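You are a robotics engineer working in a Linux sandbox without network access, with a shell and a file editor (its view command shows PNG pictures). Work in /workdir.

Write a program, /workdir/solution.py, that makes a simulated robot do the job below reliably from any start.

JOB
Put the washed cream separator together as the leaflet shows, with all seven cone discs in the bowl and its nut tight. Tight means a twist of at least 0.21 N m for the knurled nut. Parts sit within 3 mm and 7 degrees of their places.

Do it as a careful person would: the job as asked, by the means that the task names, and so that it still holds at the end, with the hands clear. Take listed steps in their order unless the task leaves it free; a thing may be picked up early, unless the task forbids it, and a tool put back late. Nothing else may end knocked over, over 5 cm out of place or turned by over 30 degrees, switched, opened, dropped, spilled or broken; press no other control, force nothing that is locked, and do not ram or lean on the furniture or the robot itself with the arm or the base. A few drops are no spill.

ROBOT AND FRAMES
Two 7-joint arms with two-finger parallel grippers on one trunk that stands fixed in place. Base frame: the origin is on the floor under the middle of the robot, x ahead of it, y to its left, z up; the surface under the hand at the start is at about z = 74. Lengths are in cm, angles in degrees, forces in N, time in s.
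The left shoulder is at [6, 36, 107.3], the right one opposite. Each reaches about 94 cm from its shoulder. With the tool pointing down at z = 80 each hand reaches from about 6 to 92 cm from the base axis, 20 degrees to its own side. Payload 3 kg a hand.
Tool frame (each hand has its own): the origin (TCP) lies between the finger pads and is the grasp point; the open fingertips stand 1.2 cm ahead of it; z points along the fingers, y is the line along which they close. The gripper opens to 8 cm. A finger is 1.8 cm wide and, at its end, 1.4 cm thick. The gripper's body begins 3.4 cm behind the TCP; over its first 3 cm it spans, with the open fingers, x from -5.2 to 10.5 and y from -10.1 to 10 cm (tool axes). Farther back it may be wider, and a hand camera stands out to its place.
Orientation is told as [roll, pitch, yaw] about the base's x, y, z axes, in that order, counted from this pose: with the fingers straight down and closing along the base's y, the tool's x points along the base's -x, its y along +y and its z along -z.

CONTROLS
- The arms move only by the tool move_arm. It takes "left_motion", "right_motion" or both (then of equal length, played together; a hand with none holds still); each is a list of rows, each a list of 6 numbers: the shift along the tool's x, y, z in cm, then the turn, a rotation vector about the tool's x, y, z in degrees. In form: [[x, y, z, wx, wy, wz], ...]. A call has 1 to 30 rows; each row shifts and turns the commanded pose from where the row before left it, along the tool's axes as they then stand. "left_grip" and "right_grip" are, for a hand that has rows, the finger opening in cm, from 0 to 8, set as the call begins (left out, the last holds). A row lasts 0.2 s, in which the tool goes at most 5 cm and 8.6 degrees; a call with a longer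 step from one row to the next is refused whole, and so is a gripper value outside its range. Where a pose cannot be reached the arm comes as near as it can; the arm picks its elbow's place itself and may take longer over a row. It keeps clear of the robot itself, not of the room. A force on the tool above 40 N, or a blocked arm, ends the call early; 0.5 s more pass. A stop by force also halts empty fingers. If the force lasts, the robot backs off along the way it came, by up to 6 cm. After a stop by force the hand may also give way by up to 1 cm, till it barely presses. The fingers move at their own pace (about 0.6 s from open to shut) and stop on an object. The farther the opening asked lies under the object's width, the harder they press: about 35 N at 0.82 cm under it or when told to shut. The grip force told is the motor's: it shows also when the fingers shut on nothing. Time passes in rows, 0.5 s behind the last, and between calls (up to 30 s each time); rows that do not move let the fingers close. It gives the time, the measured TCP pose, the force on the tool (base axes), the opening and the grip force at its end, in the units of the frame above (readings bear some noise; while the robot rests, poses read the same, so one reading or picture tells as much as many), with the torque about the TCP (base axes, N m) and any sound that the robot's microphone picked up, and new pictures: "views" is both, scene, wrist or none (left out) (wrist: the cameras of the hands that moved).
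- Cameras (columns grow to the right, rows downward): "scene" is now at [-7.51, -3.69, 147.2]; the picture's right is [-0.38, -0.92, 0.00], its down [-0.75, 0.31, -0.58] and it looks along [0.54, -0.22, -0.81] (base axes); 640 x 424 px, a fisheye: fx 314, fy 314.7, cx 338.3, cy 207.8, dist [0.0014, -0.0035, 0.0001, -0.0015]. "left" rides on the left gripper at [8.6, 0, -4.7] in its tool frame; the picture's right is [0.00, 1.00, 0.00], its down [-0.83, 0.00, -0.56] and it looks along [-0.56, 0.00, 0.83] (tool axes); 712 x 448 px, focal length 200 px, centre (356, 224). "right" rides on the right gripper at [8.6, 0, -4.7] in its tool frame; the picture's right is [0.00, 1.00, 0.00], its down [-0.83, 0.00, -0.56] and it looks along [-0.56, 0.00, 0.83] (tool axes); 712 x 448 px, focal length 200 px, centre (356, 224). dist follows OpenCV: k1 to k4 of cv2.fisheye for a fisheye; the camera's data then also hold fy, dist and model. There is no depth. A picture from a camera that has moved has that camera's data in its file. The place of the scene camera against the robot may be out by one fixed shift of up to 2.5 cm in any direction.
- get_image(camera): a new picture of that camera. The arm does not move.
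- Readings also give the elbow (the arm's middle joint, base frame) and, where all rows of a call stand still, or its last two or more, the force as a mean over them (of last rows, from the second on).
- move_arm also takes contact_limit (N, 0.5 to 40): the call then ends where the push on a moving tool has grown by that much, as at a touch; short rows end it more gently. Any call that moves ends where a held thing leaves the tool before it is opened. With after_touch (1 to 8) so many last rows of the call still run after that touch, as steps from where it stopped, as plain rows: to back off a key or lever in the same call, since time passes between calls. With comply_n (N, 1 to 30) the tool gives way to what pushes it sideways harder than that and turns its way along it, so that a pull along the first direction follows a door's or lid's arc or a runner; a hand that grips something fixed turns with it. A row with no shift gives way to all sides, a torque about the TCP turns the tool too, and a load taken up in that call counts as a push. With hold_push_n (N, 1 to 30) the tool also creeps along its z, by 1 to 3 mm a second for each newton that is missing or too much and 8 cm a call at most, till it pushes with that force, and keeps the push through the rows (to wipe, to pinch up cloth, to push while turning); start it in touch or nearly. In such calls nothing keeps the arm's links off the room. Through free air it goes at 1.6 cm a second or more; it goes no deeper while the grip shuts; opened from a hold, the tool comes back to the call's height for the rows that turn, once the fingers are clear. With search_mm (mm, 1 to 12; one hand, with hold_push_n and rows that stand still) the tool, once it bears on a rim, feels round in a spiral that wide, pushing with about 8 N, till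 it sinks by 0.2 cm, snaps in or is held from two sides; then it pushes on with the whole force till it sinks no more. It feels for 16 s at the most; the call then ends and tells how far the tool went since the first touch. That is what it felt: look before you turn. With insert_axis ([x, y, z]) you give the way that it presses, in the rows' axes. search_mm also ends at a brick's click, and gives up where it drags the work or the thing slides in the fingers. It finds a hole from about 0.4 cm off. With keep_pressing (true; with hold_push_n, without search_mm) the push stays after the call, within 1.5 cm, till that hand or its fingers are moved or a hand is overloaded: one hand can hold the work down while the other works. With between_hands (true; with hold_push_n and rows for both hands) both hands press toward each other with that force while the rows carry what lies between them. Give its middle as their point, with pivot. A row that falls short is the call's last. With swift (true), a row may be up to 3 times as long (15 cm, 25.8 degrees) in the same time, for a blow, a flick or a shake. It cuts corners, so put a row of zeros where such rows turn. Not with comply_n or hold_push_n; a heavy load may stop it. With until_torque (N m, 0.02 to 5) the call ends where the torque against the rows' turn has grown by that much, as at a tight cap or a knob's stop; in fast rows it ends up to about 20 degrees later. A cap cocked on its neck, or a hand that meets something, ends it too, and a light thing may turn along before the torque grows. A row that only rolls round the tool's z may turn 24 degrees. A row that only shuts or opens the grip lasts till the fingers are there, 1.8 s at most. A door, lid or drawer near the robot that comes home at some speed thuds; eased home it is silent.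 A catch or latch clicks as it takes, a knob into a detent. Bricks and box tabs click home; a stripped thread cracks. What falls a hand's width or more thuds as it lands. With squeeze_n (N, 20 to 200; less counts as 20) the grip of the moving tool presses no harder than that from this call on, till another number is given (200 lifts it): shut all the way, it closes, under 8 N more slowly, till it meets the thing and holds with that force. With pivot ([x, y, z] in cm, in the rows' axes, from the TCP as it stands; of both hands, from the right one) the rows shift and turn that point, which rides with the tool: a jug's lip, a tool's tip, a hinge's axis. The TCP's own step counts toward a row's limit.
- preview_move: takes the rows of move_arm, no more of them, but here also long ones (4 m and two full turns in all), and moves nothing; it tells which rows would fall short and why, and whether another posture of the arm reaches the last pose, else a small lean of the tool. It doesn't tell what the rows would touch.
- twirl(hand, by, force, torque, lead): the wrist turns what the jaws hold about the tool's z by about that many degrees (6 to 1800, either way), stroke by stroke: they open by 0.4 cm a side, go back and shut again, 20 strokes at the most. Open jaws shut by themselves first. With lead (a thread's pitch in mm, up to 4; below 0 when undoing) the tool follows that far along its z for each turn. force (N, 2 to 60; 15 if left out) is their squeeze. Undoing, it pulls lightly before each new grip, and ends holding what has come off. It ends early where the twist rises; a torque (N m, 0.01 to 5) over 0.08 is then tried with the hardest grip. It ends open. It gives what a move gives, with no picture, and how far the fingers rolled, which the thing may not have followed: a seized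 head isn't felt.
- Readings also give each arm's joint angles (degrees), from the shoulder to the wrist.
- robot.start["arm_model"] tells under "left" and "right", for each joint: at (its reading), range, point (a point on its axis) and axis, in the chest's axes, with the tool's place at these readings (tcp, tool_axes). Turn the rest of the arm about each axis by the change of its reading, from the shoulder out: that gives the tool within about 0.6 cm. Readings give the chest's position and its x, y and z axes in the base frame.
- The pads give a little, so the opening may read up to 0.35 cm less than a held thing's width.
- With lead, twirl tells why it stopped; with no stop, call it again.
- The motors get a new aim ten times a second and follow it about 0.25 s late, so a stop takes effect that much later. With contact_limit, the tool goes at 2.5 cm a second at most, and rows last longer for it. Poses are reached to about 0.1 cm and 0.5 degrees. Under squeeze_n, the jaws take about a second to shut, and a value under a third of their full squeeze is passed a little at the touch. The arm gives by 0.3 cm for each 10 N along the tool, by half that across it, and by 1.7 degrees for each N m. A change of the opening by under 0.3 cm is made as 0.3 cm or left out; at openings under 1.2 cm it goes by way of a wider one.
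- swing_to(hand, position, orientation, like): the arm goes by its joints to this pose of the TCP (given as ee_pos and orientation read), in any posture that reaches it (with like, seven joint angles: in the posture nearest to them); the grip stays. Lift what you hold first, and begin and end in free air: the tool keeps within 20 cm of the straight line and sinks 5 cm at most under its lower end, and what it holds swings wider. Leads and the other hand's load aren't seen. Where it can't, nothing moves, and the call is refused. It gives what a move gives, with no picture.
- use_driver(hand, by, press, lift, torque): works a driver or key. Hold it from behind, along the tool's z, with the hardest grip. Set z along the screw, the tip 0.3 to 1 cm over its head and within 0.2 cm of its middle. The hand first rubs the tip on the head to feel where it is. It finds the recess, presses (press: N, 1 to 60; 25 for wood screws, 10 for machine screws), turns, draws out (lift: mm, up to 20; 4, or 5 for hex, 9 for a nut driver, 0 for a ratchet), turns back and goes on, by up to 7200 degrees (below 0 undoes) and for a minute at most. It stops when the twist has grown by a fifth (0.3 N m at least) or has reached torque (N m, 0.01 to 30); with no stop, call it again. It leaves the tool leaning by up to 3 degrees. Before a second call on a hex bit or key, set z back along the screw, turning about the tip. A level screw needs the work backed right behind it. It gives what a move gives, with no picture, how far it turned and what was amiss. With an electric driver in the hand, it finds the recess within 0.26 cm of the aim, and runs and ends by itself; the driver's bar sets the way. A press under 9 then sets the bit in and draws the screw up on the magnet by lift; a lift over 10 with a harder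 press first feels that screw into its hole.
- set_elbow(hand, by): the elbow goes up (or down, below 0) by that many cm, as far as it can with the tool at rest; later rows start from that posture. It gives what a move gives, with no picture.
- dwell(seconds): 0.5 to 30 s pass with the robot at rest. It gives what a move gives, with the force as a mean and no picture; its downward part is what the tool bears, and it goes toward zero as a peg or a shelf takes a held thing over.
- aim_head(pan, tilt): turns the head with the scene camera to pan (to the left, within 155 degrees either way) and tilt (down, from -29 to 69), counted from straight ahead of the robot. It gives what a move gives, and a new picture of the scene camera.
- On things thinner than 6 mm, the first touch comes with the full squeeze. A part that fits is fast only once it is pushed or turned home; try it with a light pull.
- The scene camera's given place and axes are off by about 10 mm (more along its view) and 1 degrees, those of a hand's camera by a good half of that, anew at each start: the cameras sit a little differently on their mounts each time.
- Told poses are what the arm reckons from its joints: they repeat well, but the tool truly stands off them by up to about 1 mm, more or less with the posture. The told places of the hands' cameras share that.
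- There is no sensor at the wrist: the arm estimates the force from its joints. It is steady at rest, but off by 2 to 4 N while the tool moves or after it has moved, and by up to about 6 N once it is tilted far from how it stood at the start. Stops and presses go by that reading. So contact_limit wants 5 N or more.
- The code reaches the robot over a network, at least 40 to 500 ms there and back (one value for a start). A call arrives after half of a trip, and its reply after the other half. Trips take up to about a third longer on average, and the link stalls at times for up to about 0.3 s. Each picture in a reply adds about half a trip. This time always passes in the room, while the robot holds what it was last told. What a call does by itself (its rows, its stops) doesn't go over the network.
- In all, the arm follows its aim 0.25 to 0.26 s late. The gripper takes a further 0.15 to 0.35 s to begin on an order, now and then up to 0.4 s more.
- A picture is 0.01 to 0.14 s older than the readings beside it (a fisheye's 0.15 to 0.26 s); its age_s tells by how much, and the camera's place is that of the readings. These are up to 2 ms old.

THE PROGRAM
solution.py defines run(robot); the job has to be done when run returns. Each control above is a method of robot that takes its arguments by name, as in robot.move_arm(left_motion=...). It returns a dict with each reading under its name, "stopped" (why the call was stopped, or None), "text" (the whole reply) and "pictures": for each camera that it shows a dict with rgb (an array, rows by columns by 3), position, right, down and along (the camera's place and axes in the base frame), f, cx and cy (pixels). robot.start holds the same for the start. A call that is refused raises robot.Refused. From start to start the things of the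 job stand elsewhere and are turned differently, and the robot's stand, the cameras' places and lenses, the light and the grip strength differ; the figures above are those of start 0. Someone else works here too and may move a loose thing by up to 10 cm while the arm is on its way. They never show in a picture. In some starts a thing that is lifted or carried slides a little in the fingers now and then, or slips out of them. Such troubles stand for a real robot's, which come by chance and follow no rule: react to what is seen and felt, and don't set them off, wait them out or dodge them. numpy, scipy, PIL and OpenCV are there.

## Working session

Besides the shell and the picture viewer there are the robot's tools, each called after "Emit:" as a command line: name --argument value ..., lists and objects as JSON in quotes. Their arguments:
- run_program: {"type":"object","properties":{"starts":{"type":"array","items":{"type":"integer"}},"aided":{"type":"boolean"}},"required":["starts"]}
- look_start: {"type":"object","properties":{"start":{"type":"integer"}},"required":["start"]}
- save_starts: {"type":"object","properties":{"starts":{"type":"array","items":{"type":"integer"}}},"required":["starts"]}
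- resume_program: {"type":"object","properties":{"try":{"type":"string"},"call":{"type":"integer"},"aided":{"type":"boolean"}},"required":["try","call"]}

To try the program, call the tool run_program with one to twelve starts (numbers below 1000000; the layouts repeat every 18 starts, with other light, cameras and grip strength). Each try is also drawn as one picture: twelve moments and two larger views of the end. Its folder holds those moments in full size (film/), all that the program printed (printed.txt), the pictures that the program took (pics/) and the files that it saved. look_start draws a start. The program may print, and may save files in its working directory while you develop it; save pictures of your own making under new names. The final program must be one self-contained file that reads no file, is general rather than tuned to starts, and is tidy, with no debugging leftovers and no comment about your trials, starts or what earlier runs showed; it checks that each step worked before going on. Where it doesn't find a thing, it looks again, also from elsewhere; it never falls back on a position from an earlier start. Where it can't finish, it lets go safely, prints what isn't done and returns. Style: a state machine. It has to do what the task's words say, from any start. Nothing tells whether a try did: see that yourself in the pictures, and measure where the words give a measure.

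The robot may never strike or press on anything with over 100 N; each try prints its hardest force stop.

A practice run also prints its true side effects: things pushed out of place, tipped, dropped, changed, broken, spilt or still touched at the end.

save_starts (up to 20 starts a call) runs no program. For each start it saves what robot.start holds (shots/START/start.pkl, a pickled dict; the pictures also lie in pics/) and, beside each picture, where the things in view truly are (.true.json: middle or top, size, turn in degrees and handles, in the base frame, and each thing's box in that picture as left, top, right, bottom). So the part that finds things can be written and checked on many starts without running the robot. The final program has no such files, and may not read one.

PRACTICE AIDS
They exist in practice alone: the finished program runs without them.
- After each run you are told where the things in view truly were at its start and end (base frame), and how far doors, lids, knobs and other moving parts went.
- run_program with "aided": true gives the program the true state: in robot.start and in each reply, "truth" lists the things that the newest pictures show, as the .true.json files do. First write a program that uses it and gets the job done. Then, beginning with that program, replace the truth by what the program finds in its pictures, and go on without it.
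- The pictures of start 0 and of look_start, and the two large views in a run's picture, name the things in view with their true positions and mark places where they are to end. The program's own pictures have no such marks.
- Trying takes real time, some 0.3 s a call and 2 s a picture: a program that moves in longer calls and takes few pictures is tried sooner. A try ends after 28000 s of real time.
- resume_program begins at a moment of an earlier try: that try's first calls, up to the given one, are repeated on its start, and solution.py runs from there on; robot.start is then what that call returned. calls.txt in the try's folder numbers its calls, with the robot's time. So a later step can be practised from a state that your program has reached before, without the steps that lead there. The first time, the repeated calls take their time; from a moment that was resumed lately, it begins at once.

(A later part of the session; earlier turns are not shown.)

```bash
cd /workdir; cat src/e_plan.py
```

```text
# ---------------------------------------------------------------------------- planning

UPPER_ARM, FOREARM, HAND_LENGTH, WRIST_OFFSET = 32.66, 39.28, 20.7, 8.8
ROLL_MIDDLE = {"left": -45.0, "right": 45.0}
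ROLL_RANGE = 164.0
PALM_DEPTH = 3.4
AWKWARD = 17.0
FALLEN = 60.0
PITCHES = [0] + [way * pitch for pitch in (8, 16, 23, 29, 34, 39, 45, 52, 58, 64, 70)
                 for way in (-1, 1)]
YAWS = np.arange(0, 360, 7.5)

# Balls (x, y, z, radius) that cover the hand, in the tool's frame.
FINGER_BALLS = np.vstack([lattice([-0.6, 0.6], [0.3, 1.05], [0.9], [0.33]),
                          lattice([-0.45, 0.45], [0.45, 1.2], [0.2, -0.5], [0.5]),
                          [[0, 1.6, -1.6, 0.95], [0, 2.2, -2.6, 1.0]]])
BODY_BALLS = np.vstack([lattice([-0.9, 0.9], span(8.8, 1.76), [-4.7], [1.4]),
                        lattice([0], span(7, 3.5), [-7.5], [3.3]),
                        [[-3.8, 0, -5, 1.7], [5, 0, -7.5, 2], [8.8, 0, -6, 2.8],
                         [0, 0, -13, 5], [0, 0, -20, 5.5]]])

# How a part is held: the point between the pads (radius, height), how far ahead of the TCP
# it lies, the lowest height of the fingertips, and the openings before, during and after.
Grip = namedtuple("Grip", "style radius height depth floor before width after")
GRIPS = {
    "base": [Grip("across", 0, 7.4, 0, 0, 5, 1.56, 3.5)],
    "ring": [Grip("inside", 0, 0.25, 0.95, -1, 1.3, 2.07, 1.75),
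             Grip("wall", 2.75, 0.25, 0.95, -1, 1.8, 0.32, 1.5)],
    "disc": [Grip("across", 0, 0.2, 0.5, -1, 6.5, 5.34, 6.6)],
    "neck": [Grip("across", 0, 0.2, 0.5, -1, 6.5, 5.34, 6.6)],
    "hood": [Grip("across", 0, 5.55, 0.6, 4.95, 6, 3.37, 5.5)],
    "nut": [Grip("across", 0, 0.7, 0.7, 0.2, 4.2, 2.62, 4.2)],
    "milk": [Grip("channel", 8.0, 3.0, 0, 0, 3.6, 1.8, 3.2),
             Grip("wall", 4.85, 5.2, 0.3, 4.2, 1.9, 0.32, 1.5)],
    "cream": [Grip("channel", 7.2, 2.6, 0, 0, 3.6, 1.8, 3.2),
              Grip("wall", 4.83, 3.9, 0.4, 3.3, 1.4, 0.32, 1.3)],
    "chamber": [Grip("wall", 4.84, 2.8, 0.1, 1.6, 1.9, 0.32, 1.3)],
    "float": [Grip("across", 0, 1.0, 0.75, 0.5, 6.4, 4.87, 5.4)],
    "vat": [Grip("wall", 6.75, 5.4, 0, 4.1, 2.4, 0.32, 1.8)],
    "stopper": [Grip("across", 0, 6.8, 0.2, 0, 4, 1.65, 3.2)],
}
Plan = namedtuple("Plan", "cost hand grip hold pick place goal tips", defaults=(None, None, False))


def shoulder(hand):
    return np.array([6, 36 * SIDE[hand], 107.3])


def attitude(yaw, tilt=(0, 0, 0)):
    """The tool's axes for a yaw and a lean (a level rotation vector)."""
    return turn(tilt) @ spin(yaw) @ FINGERS_DOWN


def posture(hand, p, R):
    """Stretch, wrist bend, wrist roll and covering balls of an arm with its elbow up."""
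    back = -R[:, :, 2]
    flange = p + HAND_LENGTH * back
    wrist = flange + WRIST_OFFSET * unit(shoulder(hand) - flange)
    for _ in range(4):
        home = shoulder(hand) - wrist
        stretch = length(home)
        cosine = (FOREARM ** 2 + stretch ** 2 - UPPER_ARM ** 2) / (2 * FOREARM * stretch)
        rise = np.arcsin(home[:, 2] / stretch) + np.arccos(np.clip(cosine, -1, 1)) + 0.211
        forearm = heading(bearing(home)) * np.cos(rise)[:, None] + np.sin(rise)[:, None] * UP
        hinge = unit(np.cross(back, forearm))
        inward = np.cross(hinge, back)
        wrist = flange + WRIST_OFFSET * inward
    bend = np.degrees(np.arccos((back * forearm).sum(1))) * np.sign((inward * home)[:, :2].sum(1))
    roll = np.degrees(np.arctan2((R[:, :, 0] * hinge).sum(1), (R[:, :, 0] * inward).sum(1)))
    roll = ROLL_MIDDLE[hand] + wrap(roll - ROLL_MIDDLE[hand])
    centres = np.stack([wrist, wrist + 7 * hinge, wrist - 7 * hinge, wrist + 9 * forearm,
                        wrist + 18 * forearm], 1)
    return stretch, bend, roll, np.insert(centres, 3, 5.8, axis=2)


def carried(balls, p, R):
    """Balls of the tool's frame in the base frame, for each of the tool's poses."""
    centres = balls[:, :3] @ np.swapaxes(R, 1, 2) + p[:, None]
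    return np.insert(centres, 3, balls[:, 3], axis=2)


def finger_balls(opening):
    one = FINGER_BALLS + [0, opening / 2, 0, 0]
    return np.vstack([one, one * [1, -1, 1, 1]])


def arm_costs(hand, p, R):
    """How awkward each of the tool's poses is for the arm; infinite where it is out of reach."""
    stretch, bend, roll, _ = posture(hand, p, R)
    spare = ROLL_RANGE - abs(roll - ROLL_MIDDLE[hand])
    costs = (4 * ramp(stretch, 64, 71) ** 2 + 8 * ramp(stretch, 70.8, 71.6)
             + 4 * ramp(bend, 35, 12) ** 2 + 8 * ramp(bend, 12, 4)
             + 4 * ramp(spare, 55, 12) ** 2 + (roll / 200) ** 2)
    return np.where((stretch > 71.6) | (bend < 4) | (spare < 12), np.inf, costs)


def pose_costs(hand, p, R, opening, columns, rise=0.0):
    """How awkward or tight each of the tool's poses is; infinite where it can't be taken."""
    costs = np.full(len(p), np.inf)
    ok = (R[:, 2, 2] < -0.3) & (over_table(carried(BODY_BALLS, p, R)) > 0.3)
    if ok.any():
        costs[ok] = (arm_costs(hand, p[ok], R[ok]) + arm_costs(hand, p[ok] + rise * UP, R[ok])
                     + 4 * ramp(-SIDE[hand] * p[ok, 1], 8, 30))
    ok = np.isfinite(costs)
    if ok.any():
        body = np.hstack([carried(BODY_BALLS, p[ok], R[ok]), posture(hand, p[ok], R[ok])[3]])
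        room = np.minimum(clearance(body, columns).min(1), over_table(body))
        gap = clearance(carried(finger_balls(opening), p[ok], R[ok]), columns).min(1)
        costs[ok] += np.where((room < 0.3) | (gap < 0.05), np.inf,
                              8 * ramp(room, 2, 0.3) ** 2 + 8 * ramp(gap, 0.7, 0) ** 2)
    return costs


def over_table(balls):
    """Height of the lowest of each set of balls over the table."""
    return (balls[..., 2] - balls[..., 3]).min(-1) - TABLE


def touches(balls, p, R, things):
    """For each of the tool's poses, whether the balls that it carries touch any of the things."""
    columns = [row for thing in things for row in columns_of(thing)]
    return clearance(carried(balls, p, R), columns).min(1) < 0


def hold_of(grip, pitch, flip):
    """The tool's pose in the frame of the part that it holds."""
    R = attitude(flip + (90 if grip.style == "wall" else 180)) @ turn([0, pitch, 0])
    p = np.array([grip.radius, 0, grip.height]) - grip.depth * R[:, 2]
    return Pose(p + max(0, grip.floor - lowest_tip(Pose(p, R), 0)) * UP, R)


def fits_hand(shape, grip, hold):
    """Whether a part in a hold keeps clear of the hand, but for the pads."""
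    balls = np.vstack([BODY_BALLS, finger_balls(grip.after)])
    return (shape.distance(hold(balls[:, :3])) > balls[:, 3] - 0.1).all()


def lowest_tip(tool, opening):
    return tool(lattice([-0.9, 0.9], np.array([-1, 1]) * (opening / 2 + 1.35), [1.2]))[:, 2].min()


def round_about(pose, hold, yaws):
    """The tool's poses for a hold at several yaws round a part."""
    turned = pose.R @ spin(yaws)
    return pose.p + turned @ hold.p, turned @ hold.R


def release_pose(kind, goal, hold):
    """Where a part is let go: at its goal, or above it where the palm would meet the post."""
    if kind in THREADED and goal.p[2] > TABLE + 6:
        return goal.shifted(max(0, POST_TOP + 0.3 - PALM_DEPTH - (goal @ hold).p[2]) * UP)
    return goal


def cheapest_first(plans):
    return sorted((plan for plan in plans if np.isfinite(plan.cost)), key=lambda plan: plan.cost)


class Planner:
    """The ways in which one thing of a scene can be moved."""

    def __init__(self, scene, thing, grips=None):
        self.scene, self.thing, self.kind = scene, thing, thing.kind
        self.grips = grips or GRIPS[thing.kind]
        if thing.pose.tilt > FALLEN:
            self.grips = [grip._replace(depth=max(grip.depth, 0.65), before=grip.width + 1.15)
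                          for grip in self.grips]
        self.around = scene.columns([other for other in scene.loose if other is not thing])
        self.everything = scene.columns(scene.others(thing))
        self.stack = [other for other in scene.stack if other is not thing]

    def costs(self, hand, pose, hold, yaws, opening):
        """How awkward a hold is at each of the yaws round the thing at a pose."""
        p, R = round_about(pose, hold, yaws)
        fingers = finger_balls(opening)
        if self.scene.on_stack(pose):
            barred = touches(np.vstack([BODY_BALLS, fingers]), p, R, self.stack)
            return np.where(barred, np.inf, pose_costs(hand, p, R, opening, self.around, 10))
        barred = over_table(carried(fingers, p, R)) < -0.75
        return np.where(barred, np.inf, pose_costs(hand, p, R, opening, self.everything, 10))

    def transfers(self, goal, pitches=PITCHES):
        """Ways to take the thing and set it down at a goal."""
        kind, start, plans = self.kind, self.thing.pose, []
        second_best = 1.5 * AWKWARD if kind in SPOUT_YAW and self.scene.on_stack(goal) else 3
        for pitch, hand, (rank, grip) in itertools.product(pitches, HANDS, enumerate(self.grips)):
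            yaws = np.zeros(1) if grip.style == "channel" else YAWS
            if kind in SPOUT_YAW and grip.style == "wall":
                yaws = yaws[abs(wrap(yaws)) > 35]
            slant = abs(wrap(pitch, 180))
            price = (slant / 11) ** 2 + slant / 8 + rank * second_best
            if len(plans) > 3 and price > cheapest_first(plans)[3].cost:
                continue
            for flip in (0, 180) if grip.style == "wall" else (0,):
                hold = hold_of(grip, pitch, flip)
                picking = self.costs(hand, start, hold, yaws, grip.before)
                if np.isinf(picking).all() or not fits_hand(self.thing.shape, grip, hold):
                    continue
                end = release_pose(kind, goal, hold)
                placing = self.costs(hand, end, hold, yaws, grip.after)
                if kind == "base" and self.scene.on_stack(goal):
                    placing = (placing + np.roll(placing, 6) + np.roll(placing, -6)) / 3
                costs = price + picking[:, None] + placing
                if kind in SPOUT_YAW:
                    costs[~np.eye(len(yaws), dtype=bool)] = np.inf
                i, j = np.unravel_index(costs.argmin(), costs.shape)
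                if np.isfinite(costs[i, j]):
                    first, last = Pose(R=spin(yaws[i])) @ hold, Pose(R=spin(yaws[j])) @ hold
                    plans.append(Plan(costs[i, j], hand, grip, first, start @ first, end @ last,
                                      goal))
        return cheapest_first(plans)

    def cost_at_step(self, step, pose):
        """How awkward it will be to bring the thing from a pose to its seat at a later step."""
        future = Planner(self.scene.at_step(step, self.thing), Thing(self.kind, pose))
        return min((plan.cost for plan in future.transfers(self.scene.seat(step))), default=np.inf)

    def stands(self):
        """Where the thing can be put by: the stopper in its holder, the others on the table."""
        return [self.scene.holder] if self.kind == "stopper" else self.free_poses(margin=1.5)

    def free_poses(self, margin):
        """Poses in which the thing would be clear of everything, the handiest first."""
        scene, radius = self.scene, self.thing.shape.radius
        spots = scene.drive.pose(lattice(np.arange(-18, 19, 2), span(50, 2), [0]))
        spots = spots[scene.on_table(spots, radius + 2.5 + margin)]
        room = clearance(np.insert(spots, 3, radius, axis=1), self.everything)
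        reach = np.min([length(spots - shoulder(hand)) for hand in HANDS], 0)
        merit = (np.minimum(room, 7) - 0.12 * length(spots - self.thing.pose.p)
                 - 6 * ramp(reach, 70, 85))
        merit[room < margin] = -np.inf
        while np.isfinite(merit.max()):
            spot = spots[merit.argmax()]
            merit[length(spots - spot) < 7] = -np.inf
            for yaw in range(0, 360, 45) if self.kind in SPOUT_YAW else (0,):
                pose = Pose(spot, spin(yaw))
                footprint = balls_of(Thing(self.kind, pose)) * [1, 1, 0, 1] + [0, 0, TABLE, 0]
                if clearance(footprint, self.everything).min() > 1:
                    yield pose

    def detours(self, step):
        """Ways to move the thing to a free spot from which it is easy to take at its step."""
        plans = []
        for pose in self.stands() if self.transfers(self.thing.pose) else ():
            ways = self.transfers(pose)[:3]
            later = self.cost_at_step(step, pose) if ways else np.inf
            plans += [plan._replace(cost=plan.cost + later) for plan in ways if later < AWKWARD]
            if len(plans) >= 12:
                break
        return cheapest_first(plans)

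    def slanted_holds(self):
        """The holds on the thing, at all pitches, in which it fits the hand."""
        holds = [hold_of(self.grips[0], pitch, 0) for pitch in range(-180, 180, 4)]
        return [hold for hold in holds if fits_hand(self.thing.shape, self.grips[0], hold)]

    def slanted_picks(self):
        """Ways to take a fallen thing as it lies, without a goal yet."""
        grip, start, picks = self.grips[0], self.thing.pose, []
        for hand, hold in itertools.product(HANDS, self.slanted_holds()):
            costs = self.costs(hand, start, hold, YAWS, grip.before)
            costs += 30 * round_about(start, hold, YAWS)[1][:, 2, 1] ** 2
            first = Pose(R=spin(YAWS[costs.argmin()])) @ hold
            picks.append(Plan(costs.min(), hand, grip, first, start @ first))
        return cheapest_first(picks)

    def leanings(self, picks, spot, tilt, later=0.0):
        """The picks, completed so that the thing leans at a spot and the pads are level.

        Later costs, if any, are given for each of the yaws towards which it may lean.
        """
        rest, plans = self.thing.shape.resting(turn([0, tilt, 0])), []
        for pick, side in itertools.product(picks, (-90, 90)):
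            leaning = rest @ Pose(R=spin(side - bearing(pick.hold.R[:, 1])))
            costs = later + self.costs(pick.hand, spot, leaning @ pick.hold, YAWS, pick.grip.after)
            goal = spot @ Pose(R=spin(YAWS[costs.argmin()])) @ leaning
            plans.append(pick._replace(cost=pick.cost + costs.min(), place=goal @ pick.hold,
                                       goal=goal))
        return cheapest_first(plans)[:2]

    def turnovers(self):
        """Ways to set a fallen thing on its edge, from where it tips back onto its foot."""
        if self.kind == "stopper":
            return
        picks = sorted(self.slanted_picks(), key=lambda pick: pick.cost - pick.hold.tilt)[:8]
        spots = list(itertools.islice(self.free_poses(margin=4), 6))
        for tilt in range(16, int(min(101, self.thing.pose.tilt - 45)), 7):
            plans = cheapest_first(plan for spot in spots for plan in self.leanings(picks, spot, tilt))
            yield from (plan._replace(tips=tilt > 42) for plan in plans[:4])

    def relays(self):
        """Ways to move a fallen thing, as it lies, to where it can be taken more from its top."""
        tilt = min(FALLEN_TILTS.get(self.kind, (90, 180)),
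                   key=lambda tilt: abs(tilt - self.thing.pose.tilt))
        rest, picks = self.thing.shape.resting(turn([0, tilt, 0])), self.slanted_picks()[:12]
        plans, opening = [], self.grips[0].before
        for spot in itertools.islice(self.free_poses(margin=4), 6):
            later = np.min([self.costs(hand, spot, rest @ hold, YAWS, opening) + 180 - hold.tilt
                            for hand in HANDS for hold in self.slanted_holds()], 0)
            plans += self.leanings(picks, spot, tilt, later)
        return cheapest_first(plans)

    def set_downs(self, plan, hold):
        """Ways to put the thing, which is in the hand, down on a free spot."""
        yaws = np.zeros(1) if self.kind in SPOUT_YAW else YAWS
        for pose in self.stands():
            costs = self.costs(plan.hand, pose, hold, yaws, plan.grip.after)
            if costs.min() < AWKWARD / 2:
                place = pose @ Pose(R=spin(yaws[costs.argmin()])) @ hold
                yield plan._replace(place=place, goal=pose)

    def presses(self):
        """Hands and poses that put the shut fingertips on the thing, where it stands highest."""
        pose, shape = self.thing.pose, self.thing.shape
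        if self.kind == "stopper":
            sides = [(pose(shape.height * UP), unit(shoulder(hand) - pose.p)) for hand in HANDS]
        else:
            yaws = bearing(pose.R[2]) + span(30 if pose.tilt > 4 else 150, 30)
            sides = [(pose(2.75 * heading(yaw) + 0.4 * UP), pose.R @ heading(yaw)) for yaw in yaws]
        options, ways = lattice(range(0, 360, 15), [0, 12, 24, 36]), []
        for hand, (point, outward) in itertools.product(HANDS, sides):
            R = attitude(options[:, 0], options[:, 1:] * unit(np.cross(UP, outward)))
            p = point - 1.2 * R[:, :, 2]
            costs = pose_costs(hand, p, R, 0, self.around, 10) + (options[:, 1] / 8) ** 2
            costs[touches(BODY_BALLS, p - UP, R, self.stack)
                  | touches(finger_balls(0), p + UP, R, self.stack)] = np.inf
            ways.append((costs.min(), hand, Pose(p[costs.argmin()], R[costs.argmin()])))
        return [way[1:] for way in sorted(ways, key=lambda way: way[0]) if np.isfinite(way[0])]


def balls_of(thing):
    """Small balls round the foot and the top of a thing."""
    shape = thing.shape
    points = [shape.circle(r, z, 1.5)[:, :3] for r in (shape.radius / 2, shape.radius)
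              for z in (0, shape.height)]
    if thing.kind in SPOUT_YAW:
        points.append(lattice([6, 7.5, 9, 10.4], [-0.9, 0.9], [1.3]))
    return np.insert(thing.pose(np.vstack(points)), 3, 0.1, axis=1)


def viewpoints(scene, hand, target, distances, yaws):
    """Poses of the tool from which its camera looks at a target, the easiest first."""
    outward = unit(np.cross(target - shoulder(hand), UP))
    yaws, leans, distances = lattice(yaws, [0, 10, 20, 30, 42], distances).T
    R = attitude(yaws, np.outer(leans, outward))
    p = target - (R @ LENS(np.outer(distances, UP))[..., None])[..., 0]
    costs = (pose_costs(hand, p - 2 * UP, R, 8, scene.columns(scene.things), rise=4)
             + (leans / 10) ** 2 + abs(yaws - yaws.mean()) / 60 + distances / 4)
    return [Pose(p[i], R[i]) for i in np.argsort(costs)[:4] if np.isfinite(costs[i])]
```

```bash
cd /workdir; cat src/f_arms.py; cat /tmp/a.py; cat dev/arm_data.py
```

```text
# ---------------------------------------------------------------------------- the arms

STILL = [0.0] * 6
# Tours of the cameras over the table: the near and the far line, and a shift to the left.
TOURS = ((44, 62, 0), (52, 58, -10), (38, 55, 6))


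def yaw_of(tool):
    return Pose(R=tool.R @ FINGERS_DOWN).yaw


def between(start, end, yaw_change=0.0, step=4.0):
    """Poses that lead from one pose to another: straight, turning about the vertical."""
    (yaw0, tilt0), (yaw1, tilt1) = ((yaw_of(pose), lean(-pose.R[:, 2])) for pose in (start, end))
    yaw = yaw_change + wrap(yaw1 - yaw0 - yaw_change)
    count = int(max(length(end.p - start.p) / step, (abs(yaw) + length(tilt1 - tilt0)) / 8)) + 1
    return [Pose(start.p + share * (end.p - start.p),
                 attitude(yaw0 + share * yaw, tilt0 + share * (tilt1 - tilt0)))
            for share in np.arange(1, count + 1) / count]


def rows_of(poses):
    steps = [a.inverse() @ b for a, b in zip(poses, poses[1:])]
    return [[*map(float, step.p), *map(float, turn_vector(step.R))] for step in steps]


class Arms:
    """The robot's controls, in terms of poses in the base frame."""

    def __init__(self, robot, scene):
        self.robot, self.scene, self.reading = robot, scene, robot.start
        self.mounts = {hand: Offset([0.8] * 3 + [0.5] * 3) for hand in HANDS}

    def tool(self, hand):
        angles = Rotation.from_euler("xyz", self.reading[hand + "_orientation"], degrees=True)
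        return Pose(self.reading[hand + "_ee_pos"], angles.as_matrix() @ FINGERS_DOWN)

    def opening(self, hand):
        return self.reading[hand + "_gripper_width"]

    def view(self, hand, reply=None):
        reply = reply or self.robot.get_image(camera=hand)
        return View(reply["pictures"][hand], self.mounts[hand], self.opening(hand))

    def send(self, hand, rows, grip=None, **options):
        """Play rows on one hand; tells why they were stopped, if they were."""
        if grip is not None:
            options[hand + "_grip"] = float(grip)
        for first in range(0, len(rows), 30):
            options[hand + "_motion"] = rows[first:first + 30]
            self.reading = self.robot.move_arm(**options)
            if self.reading["stopped"]:
                break
        return self.reading["stopped"]

    def follow(self, hand, path, **options):
        return self.send(hand, rows_of([self.tool(hand)] + path), **options)

    def go(self, hand, pose, step=4.0, **options):
        return self.follow(hand, between(self.tool(hand), pose, step=step), **options)

    def rise(self, hand, height, **options):
        return self.go(hand, self.tool(hand).shifted(height * UP), step=2.0, **options)

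    def feel(self, hand, pose, force=7.0, step=0.5):
        """Go to a pose until something is touched; tells how far from it the tool ended."""
        self.go(hand, pose, step, contact_limit=force)
        return length(self.tool(hand).p - pose.p)

    def fingers(self, hand, opening, **options):
        self.send(hand, [STILL], opening, **options)
        return self.opening(hand)

    def twirl(self, hand, **options):
        """Turn what is between the fingers; tells whether the torque was reached."""
        self.reading = self.robot.twirl(hand=hand, **options)
        return "torque asked" in (self.reading["stopped"] or "")

    def twist(self, hand):
        return self.reading[hand + "_wrist_torque"][2]

    def try_twist(self, hand, torque, grip):
        """Grip and turn clockwise in small steps, up to a torque; gives the most that was felt."""
        gripped = abs(self.fingers(hand, 0, squeeze_n=200) - grip.width) < 0.4
        twists = [self.twist(hand)]
        while gripped and len(twists) < 10 and twists[-1] - twists[0] < torque:
            self.send(hand, [[0, 0, 0, 0, 0, 1.2]] * 4)
            twists.append(self.twist(hand))
        self.fingers(hand, grip.after)
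        return max(twists) - max(twists[0], self.twist(hand))

    def yaw_change(self, hand, start, end):
        """About how far to turn between two poses so that the wrist keeps within its range."""
        ends = np.array([start.p, end.p])
        roll = posture(hand, ends, np.array([start.R, end.R]))[2]
        if length(start.p - self.tool(hand).p) < 0.01:
            roll[0] = SIDE[hand] * self.reading[hand + "_joint angles"][6]
        return np.diff(roll + bearing(ends - shoulder(hand)))[0]

    def turn_to(self, hand, pose):
        tool = self.tool(hand)
        self.follow(hand, between(tool, pose, self.yaw_change(hand, tool, pose)))

    def route(self, hand, start, end, load=None):
        """A path that rises only as far as the hand and its load need to clear everything."""
        yaw_change = self.yaw_change(hand, start, end)
        balls = [BODY_BALLS, finger_balls(self.opening(hand))]
        if load:
            balls.append(balls_of(Thing(load.kind, start.inverse() @ load.pose)))
        else:
            balls += [finger_balls(2), finger_balls(8)]
        columns = self.scene.columns(self.scene.others(load))
        columns = [row for row in columns if row[-1] < WALL_TOP]
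        for height in min(start.p[2], end.p[2]) + np.arange(40):
            above = [pose.at_height(max(height, pose.p[2])) for pose in (start, end)]
            dense = above[:1] + between(*above, yaw_change, step=1.5)
            p, R = np.array([pose.p for pose in dense]), np.array([pose.R for pose in dense])
            swept = np.hstack([carried(np.vstack(balls), p, R), posture(hand, p, R)[3]])
            if min(clearance(swept, columns).min(), over_table(swept).min()) > 1.3 or height > 116:
                break
        step = 3.0 if load else 4.5
        return (between(start, above[0], step=2.5) + between(*above, yaw_change, step)
                + above[1:] + between(above[1], end, step=2.5))

    def reaches(self, hand, path):
        """Whether the robot itself expects to follow a path."""
        rows = rows_of([self.tool(hand)] + [path[i] for i in thin_out(path, 30)])
        try:
            reply = self.robot.preview_move(**{hand + "_motion": rows})
        except self.robot.Refused:
            return False
        return "every row is in reach" in reply["text"]

    def travel(self, hand, pose, load=None, grip=None):
        """Go to a pose by a clear route; tells whether the tool got there."""
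        stopped = self.follow(hand, self.route(hand, self.tool(hand), pose, load), grip=grip)
        return not stopped and self.tool(hand).is_near(pose, 1.5, 4)

    def park(self, hand):
        """Take a hand out of the other's way, keeping it off the wall."""
        y = np.clip(self.scene.drive.pose.p[1] + 48, 32, 46) if hand == "left" else -46
        rest = Pose([32, y, 108], attitude(0))
        if length(self.tool(hand).p - rest.p) > 3:
            self.travel(hand, rest)

    def look_at(self, hand, target, distances, yaw):
        """A view of a target from about a yaw, as a list of one or, if out of reach, none."""
        self.park(OTHER[hand])
        for pose in viewpoints(self.scene, hand, target, distances, yaw + span(30, 15)):
            if self.reaches(hand, self.route(hand, self.tool(hand), pose)):
                self.travel(hand, pose, grip=8)
                return [self.view(hand)]
        return []

    def look_round(self, target, distances):
        """Views of a target from three sides."""
        views = []
        for hand in sorted(HANDS, key=lambda hand: length(target - shoulder(hand))):
            for yaw in np.array([75, 0, -75, -150]) * SIDE[hand] + bearing(target - shoulder(hand)):
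                if len(views) < 3:
                    views += self.look_at(hand, target, distances, yaw)
        return views

    def look_over_table(self, near, far, shift):
        """Views of the whole table."""
        if self.scene.drive:
            for hand in sorted(HANDS, key=lambda hand: -self.tool(hand).p[0]):
                self.park(hand)
        return [view for x, pitch, y in ((near, 20, 28), (near, 20, 4), (far, 3, 4), (far, 3, 28))
                for view in self.look_with_both(x, (y + shift, y + shift - 50), pitch, 108)]

    def look_with_both(self, x, ys, pitch, height):
        """Views from both cameras, side by side high over the table."""
        R, rows = attitude(0, [0, pitch, 0]), {}
        for hand, y in zip(HANDS, ys):
            tool = self.tool(hand)
            rows[hand] = rows_of([tool] + between(tool, Pose([x, y, height] - R @ LENS.p, R)))
        count = max(map(len, rows.values())) + 1
        self.reading = self.robot.move_arm(views="wrist", **{
            hand + "_motion": (rows[hand] + [STILL] * count)[:count] for hand in HANDS})
        return [self.view(hand, self.reading) for hand in HANDS]


exec(open('/workdir/dev/use.py').read())
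D=pickle.load(open('/tmp/arm.pkl','rb')); rows=[]; last=None
for d in D:
    st,b,ro,B=posture(d['h'],d['p'][None],d['R'][None]); w=B[0,0,:3]; hinge=(B[0,1,:3]-w)/7; el=unit(np.cross(UP,shoulder(d['h'])-w)); tw=np.degrees(np.arccos(np.clip(hinge@el,-1,1))); tilt=np.degrees(np.arccos(-d['R'][2,2].clip(-1,1)))
    rows.append((tw,tilt,length(w-d['P'][5]),w[2]-d['P'][5][2],b[0]))
    if d['hit'] and last!=(d['run'],d['c']//20): last=(d['run'],d['c']//20); print(d['run'],d['c'],d['p'],'z',d['R'][:,2],'tilt %.0f tw %.0f bend %.0f'%(tilt,tw,b[0]),'J',d['J'].round(),'elbow',d['P'][3].round(),'wrist',d['P'][5].round(),'model',w.round())
rows=np.array(rows)
for a,b in zip([0,20,40,50,60,70,80,90,110],[20,40,50,60,70,80,90,110,181]):
    s=rows[(rows[:,0]>=a)&(rows[:,0]<b)]
    if len(s): print('twist',a,b,len(s),'max tilt %.0f'%s[:,1].max(),'wrist err',np.percentile(s[:,2],[50,95,100]),'lower by',np.percentile(s[:,3],[50,100]))
print()
import collections
C=collections.defaultdict(list)
for d,r in zip(D,rows):
    if r[0]>60 and d['run'][:3] in('021','023'): C[d['run'],d['c']//25].append((r[0],r[1],d['p'][2],r[3]))
for k,v in C.items(): v=np.array(v); print(k,len(v),'tw %.0f tilt %.0f zmin %.0f lower %.1f'%(v[:,0].max(),v[:,1].max(),v[:,2].min(),v[:,3].max()))
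E=np.array([(d['P'][3][1]*SIDE[d['h']],d['P'][3][2],d['P'][3][0]) for d in D if d['run'][:3] in('021','023')]); print(np.percentile(E,[0,1,50,99,100],axis=0))
exec(open('/workdir/dev/use.py').read())
D=[]
for f in sorted(glob.glob('/workdir/runs/02[1235-9]_*/rec.pkl')):
    R=pickle.load(open(f,'rb')); M=R[0][2]['arm_model']
    for c,(n,k,r) in enumerate(R):
        if isinstance(r,str) or n!='move_arm': continue
        for h in HANDS:
            if h+'_motion' not in k: continue
            t=Pose(r[h+'_ee_pos'],Rotation.from_euler('xyz',r[h+'_orientation'],degrees=True).as_matrix()@FINGERS_DOWN); J=r[h+'_joint angles']; T=Pose(r['chest position']); P=[]; A=[]
            for j,q in zip([{a:M[h][a][i] for a in('at','point','axis')} for i in range(7)],J):
                P.append(T(j['point'])); A.append(T.R@j['axis']); T=T@Pose(j['point'],turn(np.array(j['axis'])*(q-j['at'])))@Pose(-np.array(j['point']))
            D.append(dict(run=f.split('/')[-2],c=c,h=h,p=t.p,R=t.R,J=np.array(J),P=np.array(P),A=np.array(A),hit=any('leant' in x for x in r),e=length(T(M[h]['tcp'])-t.p)))
pickle.dump(D,open('/tmp/arm.pkl','wb')); print(len(D),max(d['e'] for d in D))
```

```bash
cd /workdir; cat src/g_job.py
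```

```text
# ---------------------------------------------------------------------------- the job

NAMES = {"base": "bowl base", "ring": "rubber ring", "disc": "cone disc", "neck": "necked disc",
         "hood": "bowl hood", "nut": "knurled nut", "milk": "milk spout", "cream": "cream spout",
         "chamber": "float chamber", "float": "float", "vat": "milk vat", "stopper": "stopper"}
# How far above its seat a part begins to go onto what carries it.
ENTRY = {"base": 1.5, "milk": 0.7, "cream": 0.7, "chamber": 0.7, "float": 0.4, "vat": 0.7,
         "stopper": 1.55}
NUT_THREAD, NUT_LEAD_MM, NUT_TORQUE = 0.85, 1.5, 0.21
# Level shifts, in the tool's axes, by which a part feels for its seat.
DABS = sorted(lattice(span(0.26, 0.13), span(0.14, 0.14), [0]), key=lambda shift: abs(shift).sum())
SHAKE = [[x, 0, z, 0, 0, 0] for x, z in ((0, 0), (0, 0), (0.3, -0.6), (-0.6, 0), (0.3, 0.6))]
MOST_ATTEMPTS = 12


class GiveUp(Exception):
    """The job can't go on."""


def is_seated(thing, seat):
    """Whether a thing is seen at a seat, well within what the job allows."""
    miss = thing.pose.p - seat.p
    turned = abs(wrap(thing.pose.yaw - seat.yaw)) if thing.kind in SPOUT_YAW else 0
    return (thing.score > SEEN and abs(miss[2]) < 0.25 and max(thing.pose.tilt, turned) < 4.5
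            and length(miss[:2]) < (0.22 if thing.kind == "float" else 0.4))


class Job:
    """The state machine: each state is a method that returns the next one."""

    def __init__(self, robot):
        self.scene = Scene()
        self.arms = Arms(robot, self.scene)
        self.hand = HANDS[0]
        self.part = self.plan = self.hold = None
        self.holding = self.nut_tight = False
        self.tried, self.set_aside = [], []

    @property
    def step(self):
        return len(self.scene.stack)

    @property
    def seat(self):
        return self.scene.seat(self.step)

    @property
    def tool(self):
        return self.arms.tool(self.hand)

    def run(self):
        state = self.survey
        try:
            while state:
                state = state()
        except (GiveUp, self.arms.robot.Refused) as reason:
            self.give_up(reason)

    # ------------------------------------------------------------------ finding everything

    def survey(self):
        """State: look over the table, calibrate the cameras by the drive and find everything."""
        arms, scene = self.arms, self.scene
        views = [arms.view(hand, arms.reading) for hand in HANDS]
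        for tour in TOURS:
            views += arms.look_over_table(*tour)
            if not scene.drive and scene.find_drive(views):
                views += self.look_round_drive(views)
            if scene.drive and scene.find_parts(views):
                for _ in range(2):
                    scene.calibrate(views)
                scene.find_furniture(views)
                return self.choose
        raise GiveUp("not found: " + ", ".join(NAMES[kind] for kind in scene.missing()))

    def look_round_drive(self, views):
        """Views of the drive from all sides, which tell how the cameras sit on the hands."""
        arms, scene, close = self.arms, self.scene, []
        for hand in HANDS:
            for yaw in np.array([50, -30, -110, -190]) * SIDE[hand]:
                close += arms.look_at(hand, scene.drive.pose(5 * UP), [23], yaw)
        for own in by_camera(views + close):
            scene.drive = Thing("drive", find_mount(own, scene.drive))
            adjust(own, [scene.drive], (4, 3, 2), offsets=[own[0].mount, scene.drive.offset])
        scene.calibrate(views + close)
        return close

    # ------------------------------------------------------------------ taking a part

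    def choose(self):
        """State: choose the part to move next, and how."""
        if self.step == len(STEPS):
            return self.finish
        for self.part, self.plan in self.options():
            if self.reachable(self.plan):
                self.count_attempt(self.plan.hand, self.plan.pick)
                return self.approach
        raise GiveUp(f"there is no way to take the {NAMES[STEPS[self.step][0]]}")

    def count_attempt(self, hand, pose):
        self.hand = hand
        self.tried.append(pose)
        if len(self.tried) > MOST_ATTEMPTS:
            raise GiveUp(f"the {NAMES[self.part.kind]} would not go into its place")

    def options(self):
        """Parts with their plans: first those that the growing stack would shut in."""
        scene = self.scene
        for step in range(self.step + 1, len(STEPS)):
            for part in self.loose_parts(step):
                beside = length(part.pose.p - scene.drive.pose.p) < 24
                if beside and part.kind not in (*RACK_HEIGHT, *self.set_aside):
                    self.set_aside.append(part.kind)
                    planner = Planner(scene, part)
                    if planner.cost_at_step(step, part.pose) > AWKWARD:
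                        yield from ((part, plan) for plan in planner.detours(step)[:6])
        parts = self.loose_parts(self.step)
        parts = [part for part in parts if scene.on_stack(part.pose)] or parts
        direct = [(part, plan) for part in parts
                  for plan in Planner(scene, part).transfers(self.seat)]
        direct.sort(key=lambda option: self.cost_of(option[1]))
        yield from (option for option in direct[:8] if self.cost_of(option[1]) < 1.5 * AWKWARD)
        for part in parts:
            plans = sorted(Planner(scene, part).detours(self.step), key=self.cost_of)
            yield from ((part, plan) for plan in plans)
        fallen = [part for part in parts if part.pose.tilt > FALLEN]
        yield from ((part, plan) for part in fallen for plan in Planner(scene, part).turnovers())
        yield from direct
        yield from ((part, plan) for part in fallen for plan in Planner(scene, part).relays())

    def cost_of(self, plan):
        """A plan's cost: less for the hand at work, more for a grip that has been tried."""
        tries = sum(plan.pick.is_near(pose, 1.5, 6) for pose in self.tried)
        return plan.cost - 2 * (plan.hand == self.hand) + 5 * tries

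    def loose_parts(self, step):
        return [part for part in self.scene.loose if part.kind == STEPS[step][0]]

    def reachable(self, plan):
        arms, hand = self.arms, plan.hand
        arms.park(OTHER[hand])
        path = arms.route(hand, arms.tool(hand), plan.pick.shifted(8 * UP)) + [plan.pick] * 2
        path += arms.route(hand, plan.pick, plan.place, self.part)
        return arms.reaches(hand, path)

    def approach(self):
        """State: go over the part and see whether it and its neighbours still lie there."""
        arms, scene, plan = self.arms, self.scene, self.plan
        if not arms.travel(self.hand, plan.pick.shifted(8 * UP), grip=plan.grip.before):
            return self.choose
        views = [arms.view(self.hand)]
        if self.part.kind == "base" or self.part.pose.tilt > 3:
            arms.feel(self.hand, plan.pick.shifted(5 * UP) @ Pose([0, 1.5, 0]))
            views.append(arms.view(self.hand))
        found = refit(views, self.part, 0.9, scene.others(self.part))
        if found.score < SEEN:
            return self.find
        self.replace_part(found)
        gone = scene.vanished(views[0], scene.loose)
        if gone and len(self.tried) < MOST_ATTEMPTS / 3:
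            self.part = gone[0]
            return self.find
        return self.grasp

    def replace_part(self, part):
        self.scene.loose[self.scene.loose.index(self.part)] = part
        self.part = part

    def grasp(self):
        """State: go down round the part and grip it; beside a flat one, down to the table."""
        arms, hand, grip, part = self.arms, self.hand, self.plan.grip, self.part
        pick = part.pose @ self.plan.hold
        back = unit(UP - pick.R[2, 1] * pick.R[:, 1])
        ground = TABLE + BOARD * self.scene.over_board(pick.p)
        blocked = max(0, ground - lowest_tip(pick, grip.before))
        arms.feel(hand, pick.shifted((3 + blocked) * back))
        if blocked:
            arms.feel(hand, pick.shifted((0.4 + blocked) * back))
            short = arms.feel(hand, pick.shifted((blocked - 0.4) * back), 5, step=0.1) - 0.4
        else:
            short = arms.feel(hand, pick)
            if short > 0.25:
                short = arms.feel(hand, pick)
        if short < 0.45:
            squeeze = 25 if part.kind in ("disc", "neck") else 200
            arms.fingers(hand, 2.6 if grip.style == "inside" else 0, squeeze_n=squeeze)
            self.hold = part.pose.inverse() @ self.tool
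            self.holding = self.feels_part()
            if self.holding:
                return self.carry
            arms.fingers(hand, grip.before)
        arms.rise(hand, 8)
        return self.choose if len(self.tried) < 2 else self.find

    def feels_part(self):
        """Whether the opening fits the part; a thin wall feels much like nothing at all."""
        return abs(self.arms.opening(self.hand) - self.plan.grip.width) < 0.4

    # ------------------------------------------------------------------ putting it in place

    def goal(self):
        """Where the part in hand has to end, turned as it hangs now unless it is a spout."""
        goal = self.plan.goal
        if self.part.kind in SPOUT_YAW:
            return goal
        return goal @ Pose(R=spin((goal.inverse() @ self.plan.place @ self.hold.inverse()).yaw))

    def held_pose(self):
        return self.tool @ self.hold.inverse()

    def foot(self):
        return self.held_pose().p[2]

    def carry(self):
        """State: bring the part over its place and measure how it sits in the fingers."""
        top = self.plan.goal.p[2] + (2 if self.part.kind == "stopper" else 1)
        if self.scene.on_stack(self.plan.goal):
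            top = max([TABLE + 7.5] + [t.pose.p[2] + t.shape.height for t in self.scene.stack])
        for _ in range(3):
            over = self.goal().at_height(top + 1.5) @ self.hold
            arrived = self.arms.travel(self.hand, over, self.part)
            if not self.measure_hold():
                return self.lost
            if arrived:
                return self.lower if self.scene.on_stack(self.plan.goal) else self.set_by
        return self.put_down

    def measure_hold(self):
        """Measure the part in the fingers, against the stack; tells whether it is there."""
        arms, scene, tool = self.arms, self.scene, self.tool
        self.replace_part(Thing(self.part.kind, self.held_pose()))
        if self.plan.tips:
            return self.feels_part()
        view = arms.view(self.hand)
        if scene.on_stack(self.part.pose):
            scene.register(view)
        held = refit_held([view], self.part, tool, scene.others(self.part))
        felt = self.feels_part() and arms.opening(self.hand) > 0.06
        if held.score > (SEEN / 2 if felt else SEEN) and self.feels_part():
            self.hold = held.pose.inverse() @ tool
            self.replace_part(held)
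            return True
        return felt

    def set_by(self):
        """State: lower the part onto a spot beside the stack."""
        arms, hand, goal = self.arms, self.hand, self.goal()
        arms.go(hand, goal.at_height(self.foot()) @ self.hold, step=1)
        if self.plan.goal is not self.scene.holder or not self.dab(DABS, 0.6):
            arms.feel(hand, goal.shifted(-0.4 * UP) @ self.hold, step=0.3)
        if self.plan.tips:
            self.tip_over()
        return self.release

    def tip_over(self):
        """Press the part's edge on the table and swing it over that edge, between the pads."""
        tool, pose = self.tool, self.held_pose()
        edge = self.part.shape.lowest(pose)
        axis = -np.sign(tool.R[:, 1] @ lean(pose.R[:, 2])) * tool.R[:, 1]
        ahead, path = self.plan.grip.depth * UP, []
        for angle in np.linspace(0, pose.tilt - 40, 25):
            pinch = edge + turn(angle * axis) @ (tool(ahead) - edge) - 0.18 * UP
            path.append(Pose(pinch, turn(-angle / 3 * axis) @ tool.R) @ Pose(-ahead))
        self.arms.follow(self.hand, path, contact_limit=22)

    def lower(self):
        """State: lower the part into its place, by touch; measure again if it won't go in."""
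        for _ in range(3):
            done = self.set_on() if self.part.kind in ENTRY else self.thread_on()
            if done or not self.feels_part():
                return self.release
            self.arms.rise(self.hand, 1.5)
            if not self.measure_hold():
                return self.lost
        return self.put_down

    def thread_on(self):
        """Lower a part of the bowl over the post, as far as the hand can follow it."""
        arms, hand, kind = self.arms, self.hand, self.part.kind
        arms.feel(hand, self.goal().at_height(POST_TOP + 0.6) @ self.hold)
        end = release_pose(kind, self.goal().shifted(-0.5 * UP), self.hold)
        arms.feel(hand, end @ self.hold, step=0.2 if kind == "nut" else 0.5)
        return self.foot() < max(self.seat.p[2], end.p[2]) + (0.2 if kind == "nut" else 0.3)

    def set_on(self):
        """Lower a part to just over its seat, measure it once more and press it home."""
        arms, hand, kind = self.arms, self.hand, self.part.kind
        if self.foot() > self.seat.p[2] + ENTRY[kind] + 2.5:
            arms.go(hand, self.goal().at_height(self.foot()) @ self.hold, step=1)
            arms.feel(hand, self.goal().shifted((ENTRY[kind] + 1.2) * UP) @ self.hold)
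            if not self.measure_hold():
                return False
        if kind == "stopper":
            return self.dab(DABS, 1.3) and self.push_stopper()
        if kind == "base":
            return self.dab(NO_SHIFT, 0.3) or self.turn_onto_spindle()
        return self.dab(DABS[:7], 0.25, forces=(6, 10))

    def dab(self, shifts, height, forces=(6,)):
        """Touch down at spots round the goal; tells whether the part sank to a height over it."""
        arms, hand = self.arms, self.hand
        for shift in shifts @ spin(yaw_of(self.tool)).T:
            aim = self.goal().shifted(shift)
            above = aim.shifted((ENTRY[self.part.kind] + 0.4) * UP)
            if self.foot() < above.p[2]:
                arms.rise(hand, above.p[2] - self.foot())
            arms.feel(hand, above @ self.hold)
            for force in forces:
                arms.feel(hand, aim.shifted(-0.4 * UP) @ self.hold, force, step=0.15)
                if self.foot() < aim.p[2] + height:
                    return True
        return False

    def push_stopper(self):
        """Push the stopper into the outlet and centre the vat by it; tells whether it has taken."""
        self.arms.feel(self.hand, self.tool.shifted(-2.4 * UP), 31, step=0.1)
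        if not self.measure_hold() or self.foot() > self.seat.p[2] + 0.95:
            return False
        aside = (self.part.middle - self.scene.drive.pose.p) * [1, 1, 0]
        self.arms.go(self.hand, self.tool.shifted(-min(0.2, length(aside)) * unit(aside)), 0.05)
        return True

    def turn_onto_spindle(self):
        """Turn the bowl base under a light push until its square socket drops on."""
        arms, hand = self.arms, self.hand
        for change in [6] * 8 + [-6] * 16:
            tool, axis = self.tool, Pose(self.held_pose().p)
            path = [axis @ Pose(R=spin(change * share)) @ axis.inverse() @ tool
                    for share in (1 / 3, 2 / 3, 1, 1)]
            arms.follow(hand, path, hold_push_n=6, insert_axis=(-tool.R[2]).tolist())
            if self.foot() < self.seat.p[2] + 0.8:
                arms.feel(hand, self.tool.shifted(-1.2 * UP), 9, step=0.2)
                break
        return self.foot() < self.seat.p[2] + 0.3

    def let_go(self):
        """Work the fingers until their opening shows them free, and lift the hand clear."""
        arms, hand, grip = self.arms, self.hand, self.plan.grip
        opening = grip.after
        if grip.style == "inside":
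            opening = 3.2 if self.scene.on_stack(self.tool) and self.shed_ring() else 1.3
        for _ in range(3):
            if abs(arms.fingers(hand, opening) - opening) < 0.25 and not arms.reading["stopped"]:
                break
        self.holding = False
        arms.rise(hand, 6, grip=opening)

    def shed_ring(self):
        """Shake the ring off beside the post, else go above the post; tells whether it is off."""
        for rows in ([STILL] * 3, SHAKE, SHAKE):
            self.arms.send(self.hand, rows, self.plan.grip.after)
            if self.arms.fingers(self.hand, 3.2) > 2.95:
                return True
        self.arms.go(self.hand, self.tool.at_height(POST_TOP + 1.6), step=1)
        return False

    def release(self):
        """State: open the fingers and lift the hand clear."""
        self.replace_part(Thing(self.part.kind, self.goal()))
        self.let_go()
        if self.scene.on_stack(self.plan.goal):
            return self.check
        return self.choose if self.plan.goal.tilt < 3 else self.find

    def views_of(self, thing):
        """Ever more views of a thing on the stack: from where the hand is, then from two sides."""
        arms, views = self.arms, []
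        for yaw in (None, 20, -100):
            for view in ([arms.view(self.hand)] if yaw is None else
                         arms.look_at(self.hand, thing.middle, [19, 23], yaw * SIDE[self.hand])):
                self.scene.register(view)
                views.append(view)
                yield views

    def look_at_seat(self, seat):
        """The part as it is seen at a seat; if in doubt, from other sides too."""
        expected = found = Thing(self.part.kind, seat)
        for views in self.views_of(expected):
            found = refit_seated(views, expected, self.scene.others(self.part))
            if is_seated(found, seat):
                break
        return found

    def check(self):
        """State: see whether the part sits in its place."""
        found = self.look_at_seat(self.seat)
        if not is_seated(found, self.seat):
            return self.find
        self.replace_part(found)
        return self.tighten if found.kind == "nut" else self.accept

    def accept(self):
        """State: count the part as one of the stack."""
        kind, seat = self.part.kind, self.seat
        if kind in CASINGS:
            seat = Pose(self.part.pose.at_height(seat.p[2]).p, seat.R)
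        self.scene.loose.remove(self.part)
        self.scene.stack.append(Thing(kind, seat.shifted(-NUT_THREAD * (kind == "nut") * UP)))
        self.tried = []
        return self.inspect

    def inspect(self):
        """State: see that the later parts haven't turned the spouts."""
        casings = [thing for thing in self.scene.stack if thing.kind in CASINGS]
        if len(casings) < 2:
            return self.choose
        for views in self.views_of(casings[-1]):
            turns = [spout_turn(views, casings[i], casings[i + 1:]) for i in range(2)]
            if all(abs(angle) < 5 for angle in turns):
                break
        for spout, angle in zip(casings, turns):
            if abs(angle) >= 5:
                self.part, seat = spout, spout.pose
                spout.pose = seat @ Pose(R=spin(angle))
                self.turn_spout(seat)
                spout.pose = seat
                return self.inspect
        return self.choose

    def turn_spout(self, seat):
        """Turn a spout of the stack back to its seat, by the end of its channel."""
        arms, start = self.arms, self.part.pose
        grip = GRIPS[self.part.kind][0]._replace(radius=9.7, depth=0.2)
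        plans = Planner(self.scene, self.part, [grip]).transfers(seat)
        plan = next(filter(self.reachable, plans), None)
        if not plan:
            raise GiveUp(f"the {NAMES[self.part.kind]} is turned out of its place")
        self.count_attempt(plan.hand, plan.pick)
        arms.travel(plan.hand, plan.pick @ Pose(-6 * UP), grip=plan.grip.before)
        if arms.feel(plan.hand, plan.pick) < 0.45:
            arms.fingers(plan.hand, plan.grip.width + 0.1)
            yaws = wrap(seat.yaw - start.yaw) * np.linspace(0, 1, 25)
            arms.follow(plan.hand, [start @ Pose(R=spin(yaw)) @ plan.hold for yaw in yaws],
                        contact_limit=8)
            arms.fingers(plan.hand, plan.grip.after)
        arms.go(plan.hand, self.tool @ Pose(-6 * UP), step=2)

    # ------------------------------------------------------------------ the nut

    def tighten(self):
        """State: screw the nut down until the wrist feels the torque, and see that it is down."""
        arms, home = self.arms, self.seat.shifted(-NUT_THREAD * UP)
        self.replace_part(Thing("nut", self.seat))
        for self.plan in Planner(self.scene, self.part).transfers(self.seat, [0]):
            if self.reachable(self.plan):
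                break
        self.count_attempt(self.plan.hand, self.plan.pick)
        arms.travel(self.hand, self.plan.pick.shifted(3 * UP), grip=self.plan.grip.before)
        arms.feel(self.hand, self.plan.pick.shifted(2 * UP))
        self.nut_tight = any(self.screw(home, rounds) for rounds in (3, 1))
        arms.rise(self.hand, 6)
        if not is_seated(self.look_at_seat(home), home):
            return self.find
        return self.accept if self.nut_tight or len(self.tried) > 2 else self.tighten

    def screw(self, home, rounds):
        """Run the nut down, then turn it with the hardest grip; tells whether it was felt tight."""
        arms, hand, tight = self.arms, self.hand, False
        while rounds and not tight:
            arms.feel(hand, Pose(home.p + 1.9 * UP, attitude(yaw_of(self.tool))))
            tight = arms.twirl(hand, by=850, force=35, torque=1.5 * NUT_TORQUE, lead=NUT_LEAD_MM)
            rounds -= 1
        for _ in range(4):
            arms.rise(hand, 2)
            arms.turn_to(hand, Pose(home.p + 3.5 * UP, self.plan.pick.R))
            arms.feel(hand, Pose(home.p + 1.5 * UP, self.plan.pick.R))
            if arms.try_twist(hand, 2 * NUT_TORQUE, self.plan.grip) > 1.1 * NUT_TORQUE or tight:
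                return True
        return False

    # ------------------------------------------------------------------ when things go wrong

    def put_down(self):
        """State: choose a free spot for the part in hand, so as to take it afresh."""
        arms, hand = self.arms, self.hand
        self.count_attempt(hand, self.plan.pick)
        for plan in Planner(self.scene, self.part).set_downs(self.plan, self.hold):
            if arms.reaches(hand, arms.route(hand, self.tool, plan.place, self.part)):
                self.plan = plan
                return self.carry
        raise GiveUp(f"there is no free spot for the {NAMES[self.part.kind]}")

    def lost(self):
        """State: the part has left the fingers."""
        self.let_go()
        return self.find

    def find(self):
        """State: look for a part that is not where it was believed to be."""
        arms, scene, kind = self.arms, self.scene, self.part.kind
        scene.loose.remove(self.part)
        spot = self.part.pose.at_height(TABLE + 2).p
        hints = [Thing(kind, self.seat).middle] if scene.on_stack(self.part.pose) else []
        nearby = arms.look_round((hints + [spot])[0], [30, 36])
        for tour in (None, *TOURS):
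            views = nearby + (arms.look_over_table(*tour) if tour else [])
            area = scene.table_area() if tour else [(x - 18, x + 18) for x in spot[:2]]
            for middle in itertools.chain(hints, scene.sightings(views, kind, area)):
                close = nearest_views(arms.look_round(middle, [20, 24, 30]) + views, middle, 3)
                self.part = fit_anyhow(close, kind, middle, scene.things)
                if len(close) > 1 and self.part.score > 1.25 * SEEN and not scene.knows(self.part):
                    scene.loose.append(self.part)
                    return self.judge
        raise GiveUp(f"the {NAMES[kind]} is not to be found")

    def judge(self):
        """State: decide what to do with a part that has been found again."""
        part = self.part
        if part.kind != STEPS[self.step][0]:
            return self.choose
        if is_seated(part, self.seat):
            return self.tighten if part.kind == "nut" else self.accept
        aside, above = length((part.pose.p - self.seat.p)[:2]), part.pose.p[2] - self.seat.p[2]
        if part.kind == "nut" and aside < 0.4 and above < 0:
            return self.tighten
        if part.kind in THREADED and aside < 2 and part.pose.tilt < 50:
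            return self.press
        if part.kind == "stopper" and aside < 0.4 and part.pose.tilt < 12:
            return self.press
        return self.choose

    def press(self):
        """State: with shut fingers, press down a part that has stuck above its seat."""
        arms, stopper = self.arms, self.part.kind == "stopper"
        for hand, pose in Planner(self.scene, self.part).presses():
            arms.park(OTHER[hand])
            if arms.reaches(hand, arms.route(hand, arms.tool(hand), pose)):
                self.count_attempt(hand, pose)
                depth = self.part.pose.p[2] - self.seat.p[2] + 1.3
                arms.travel(hand, pose.shifted(5 * UP), grip=0)
                arms.feel(hand, pose.shifted(0.7 * UP))
                arms.feel(hand, pose.shifted(-depth * UP), 32 if stopper else 8, step=0.15)
                arms.rise(hand, 8, grip=5)
                return self.check
        return self.choose

    # ------------------------------------------------------------------ the end

    def finish(self):
        """State: take both hands away."""
        for hand in (self.hand, OTHER[self.hand]):
            self.arms.park(hand)
        if self.step == len(STEPS):
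            nut = "and its nut is tight" if self.nut_tight else "but its nut was not felt tight"
            print(f"The separator is put together, {nut}.")

    def give_up(self, reason):
        """Put back what is in the hand, take the hands away and tell what is left to do."""
        with contextlib.suppress(self.arms.robot.Refused):
            if self.holding:
                self.arms.travel(self.hand, self.plan.pick.shifted(4 * UP), self.part)
                self.arms.feel(self.hand, self.tool.at_height(TABLE))
                self.let_go()
            if self.scene.drive:
                self.finish()
        left = ", ".join(NAMES[kind] for kind, _ in STEPS[self.step:])
        print(f"Stopped: {reason}. Not done: {left}.")


def run(robot):
    Job(robot).run()
```

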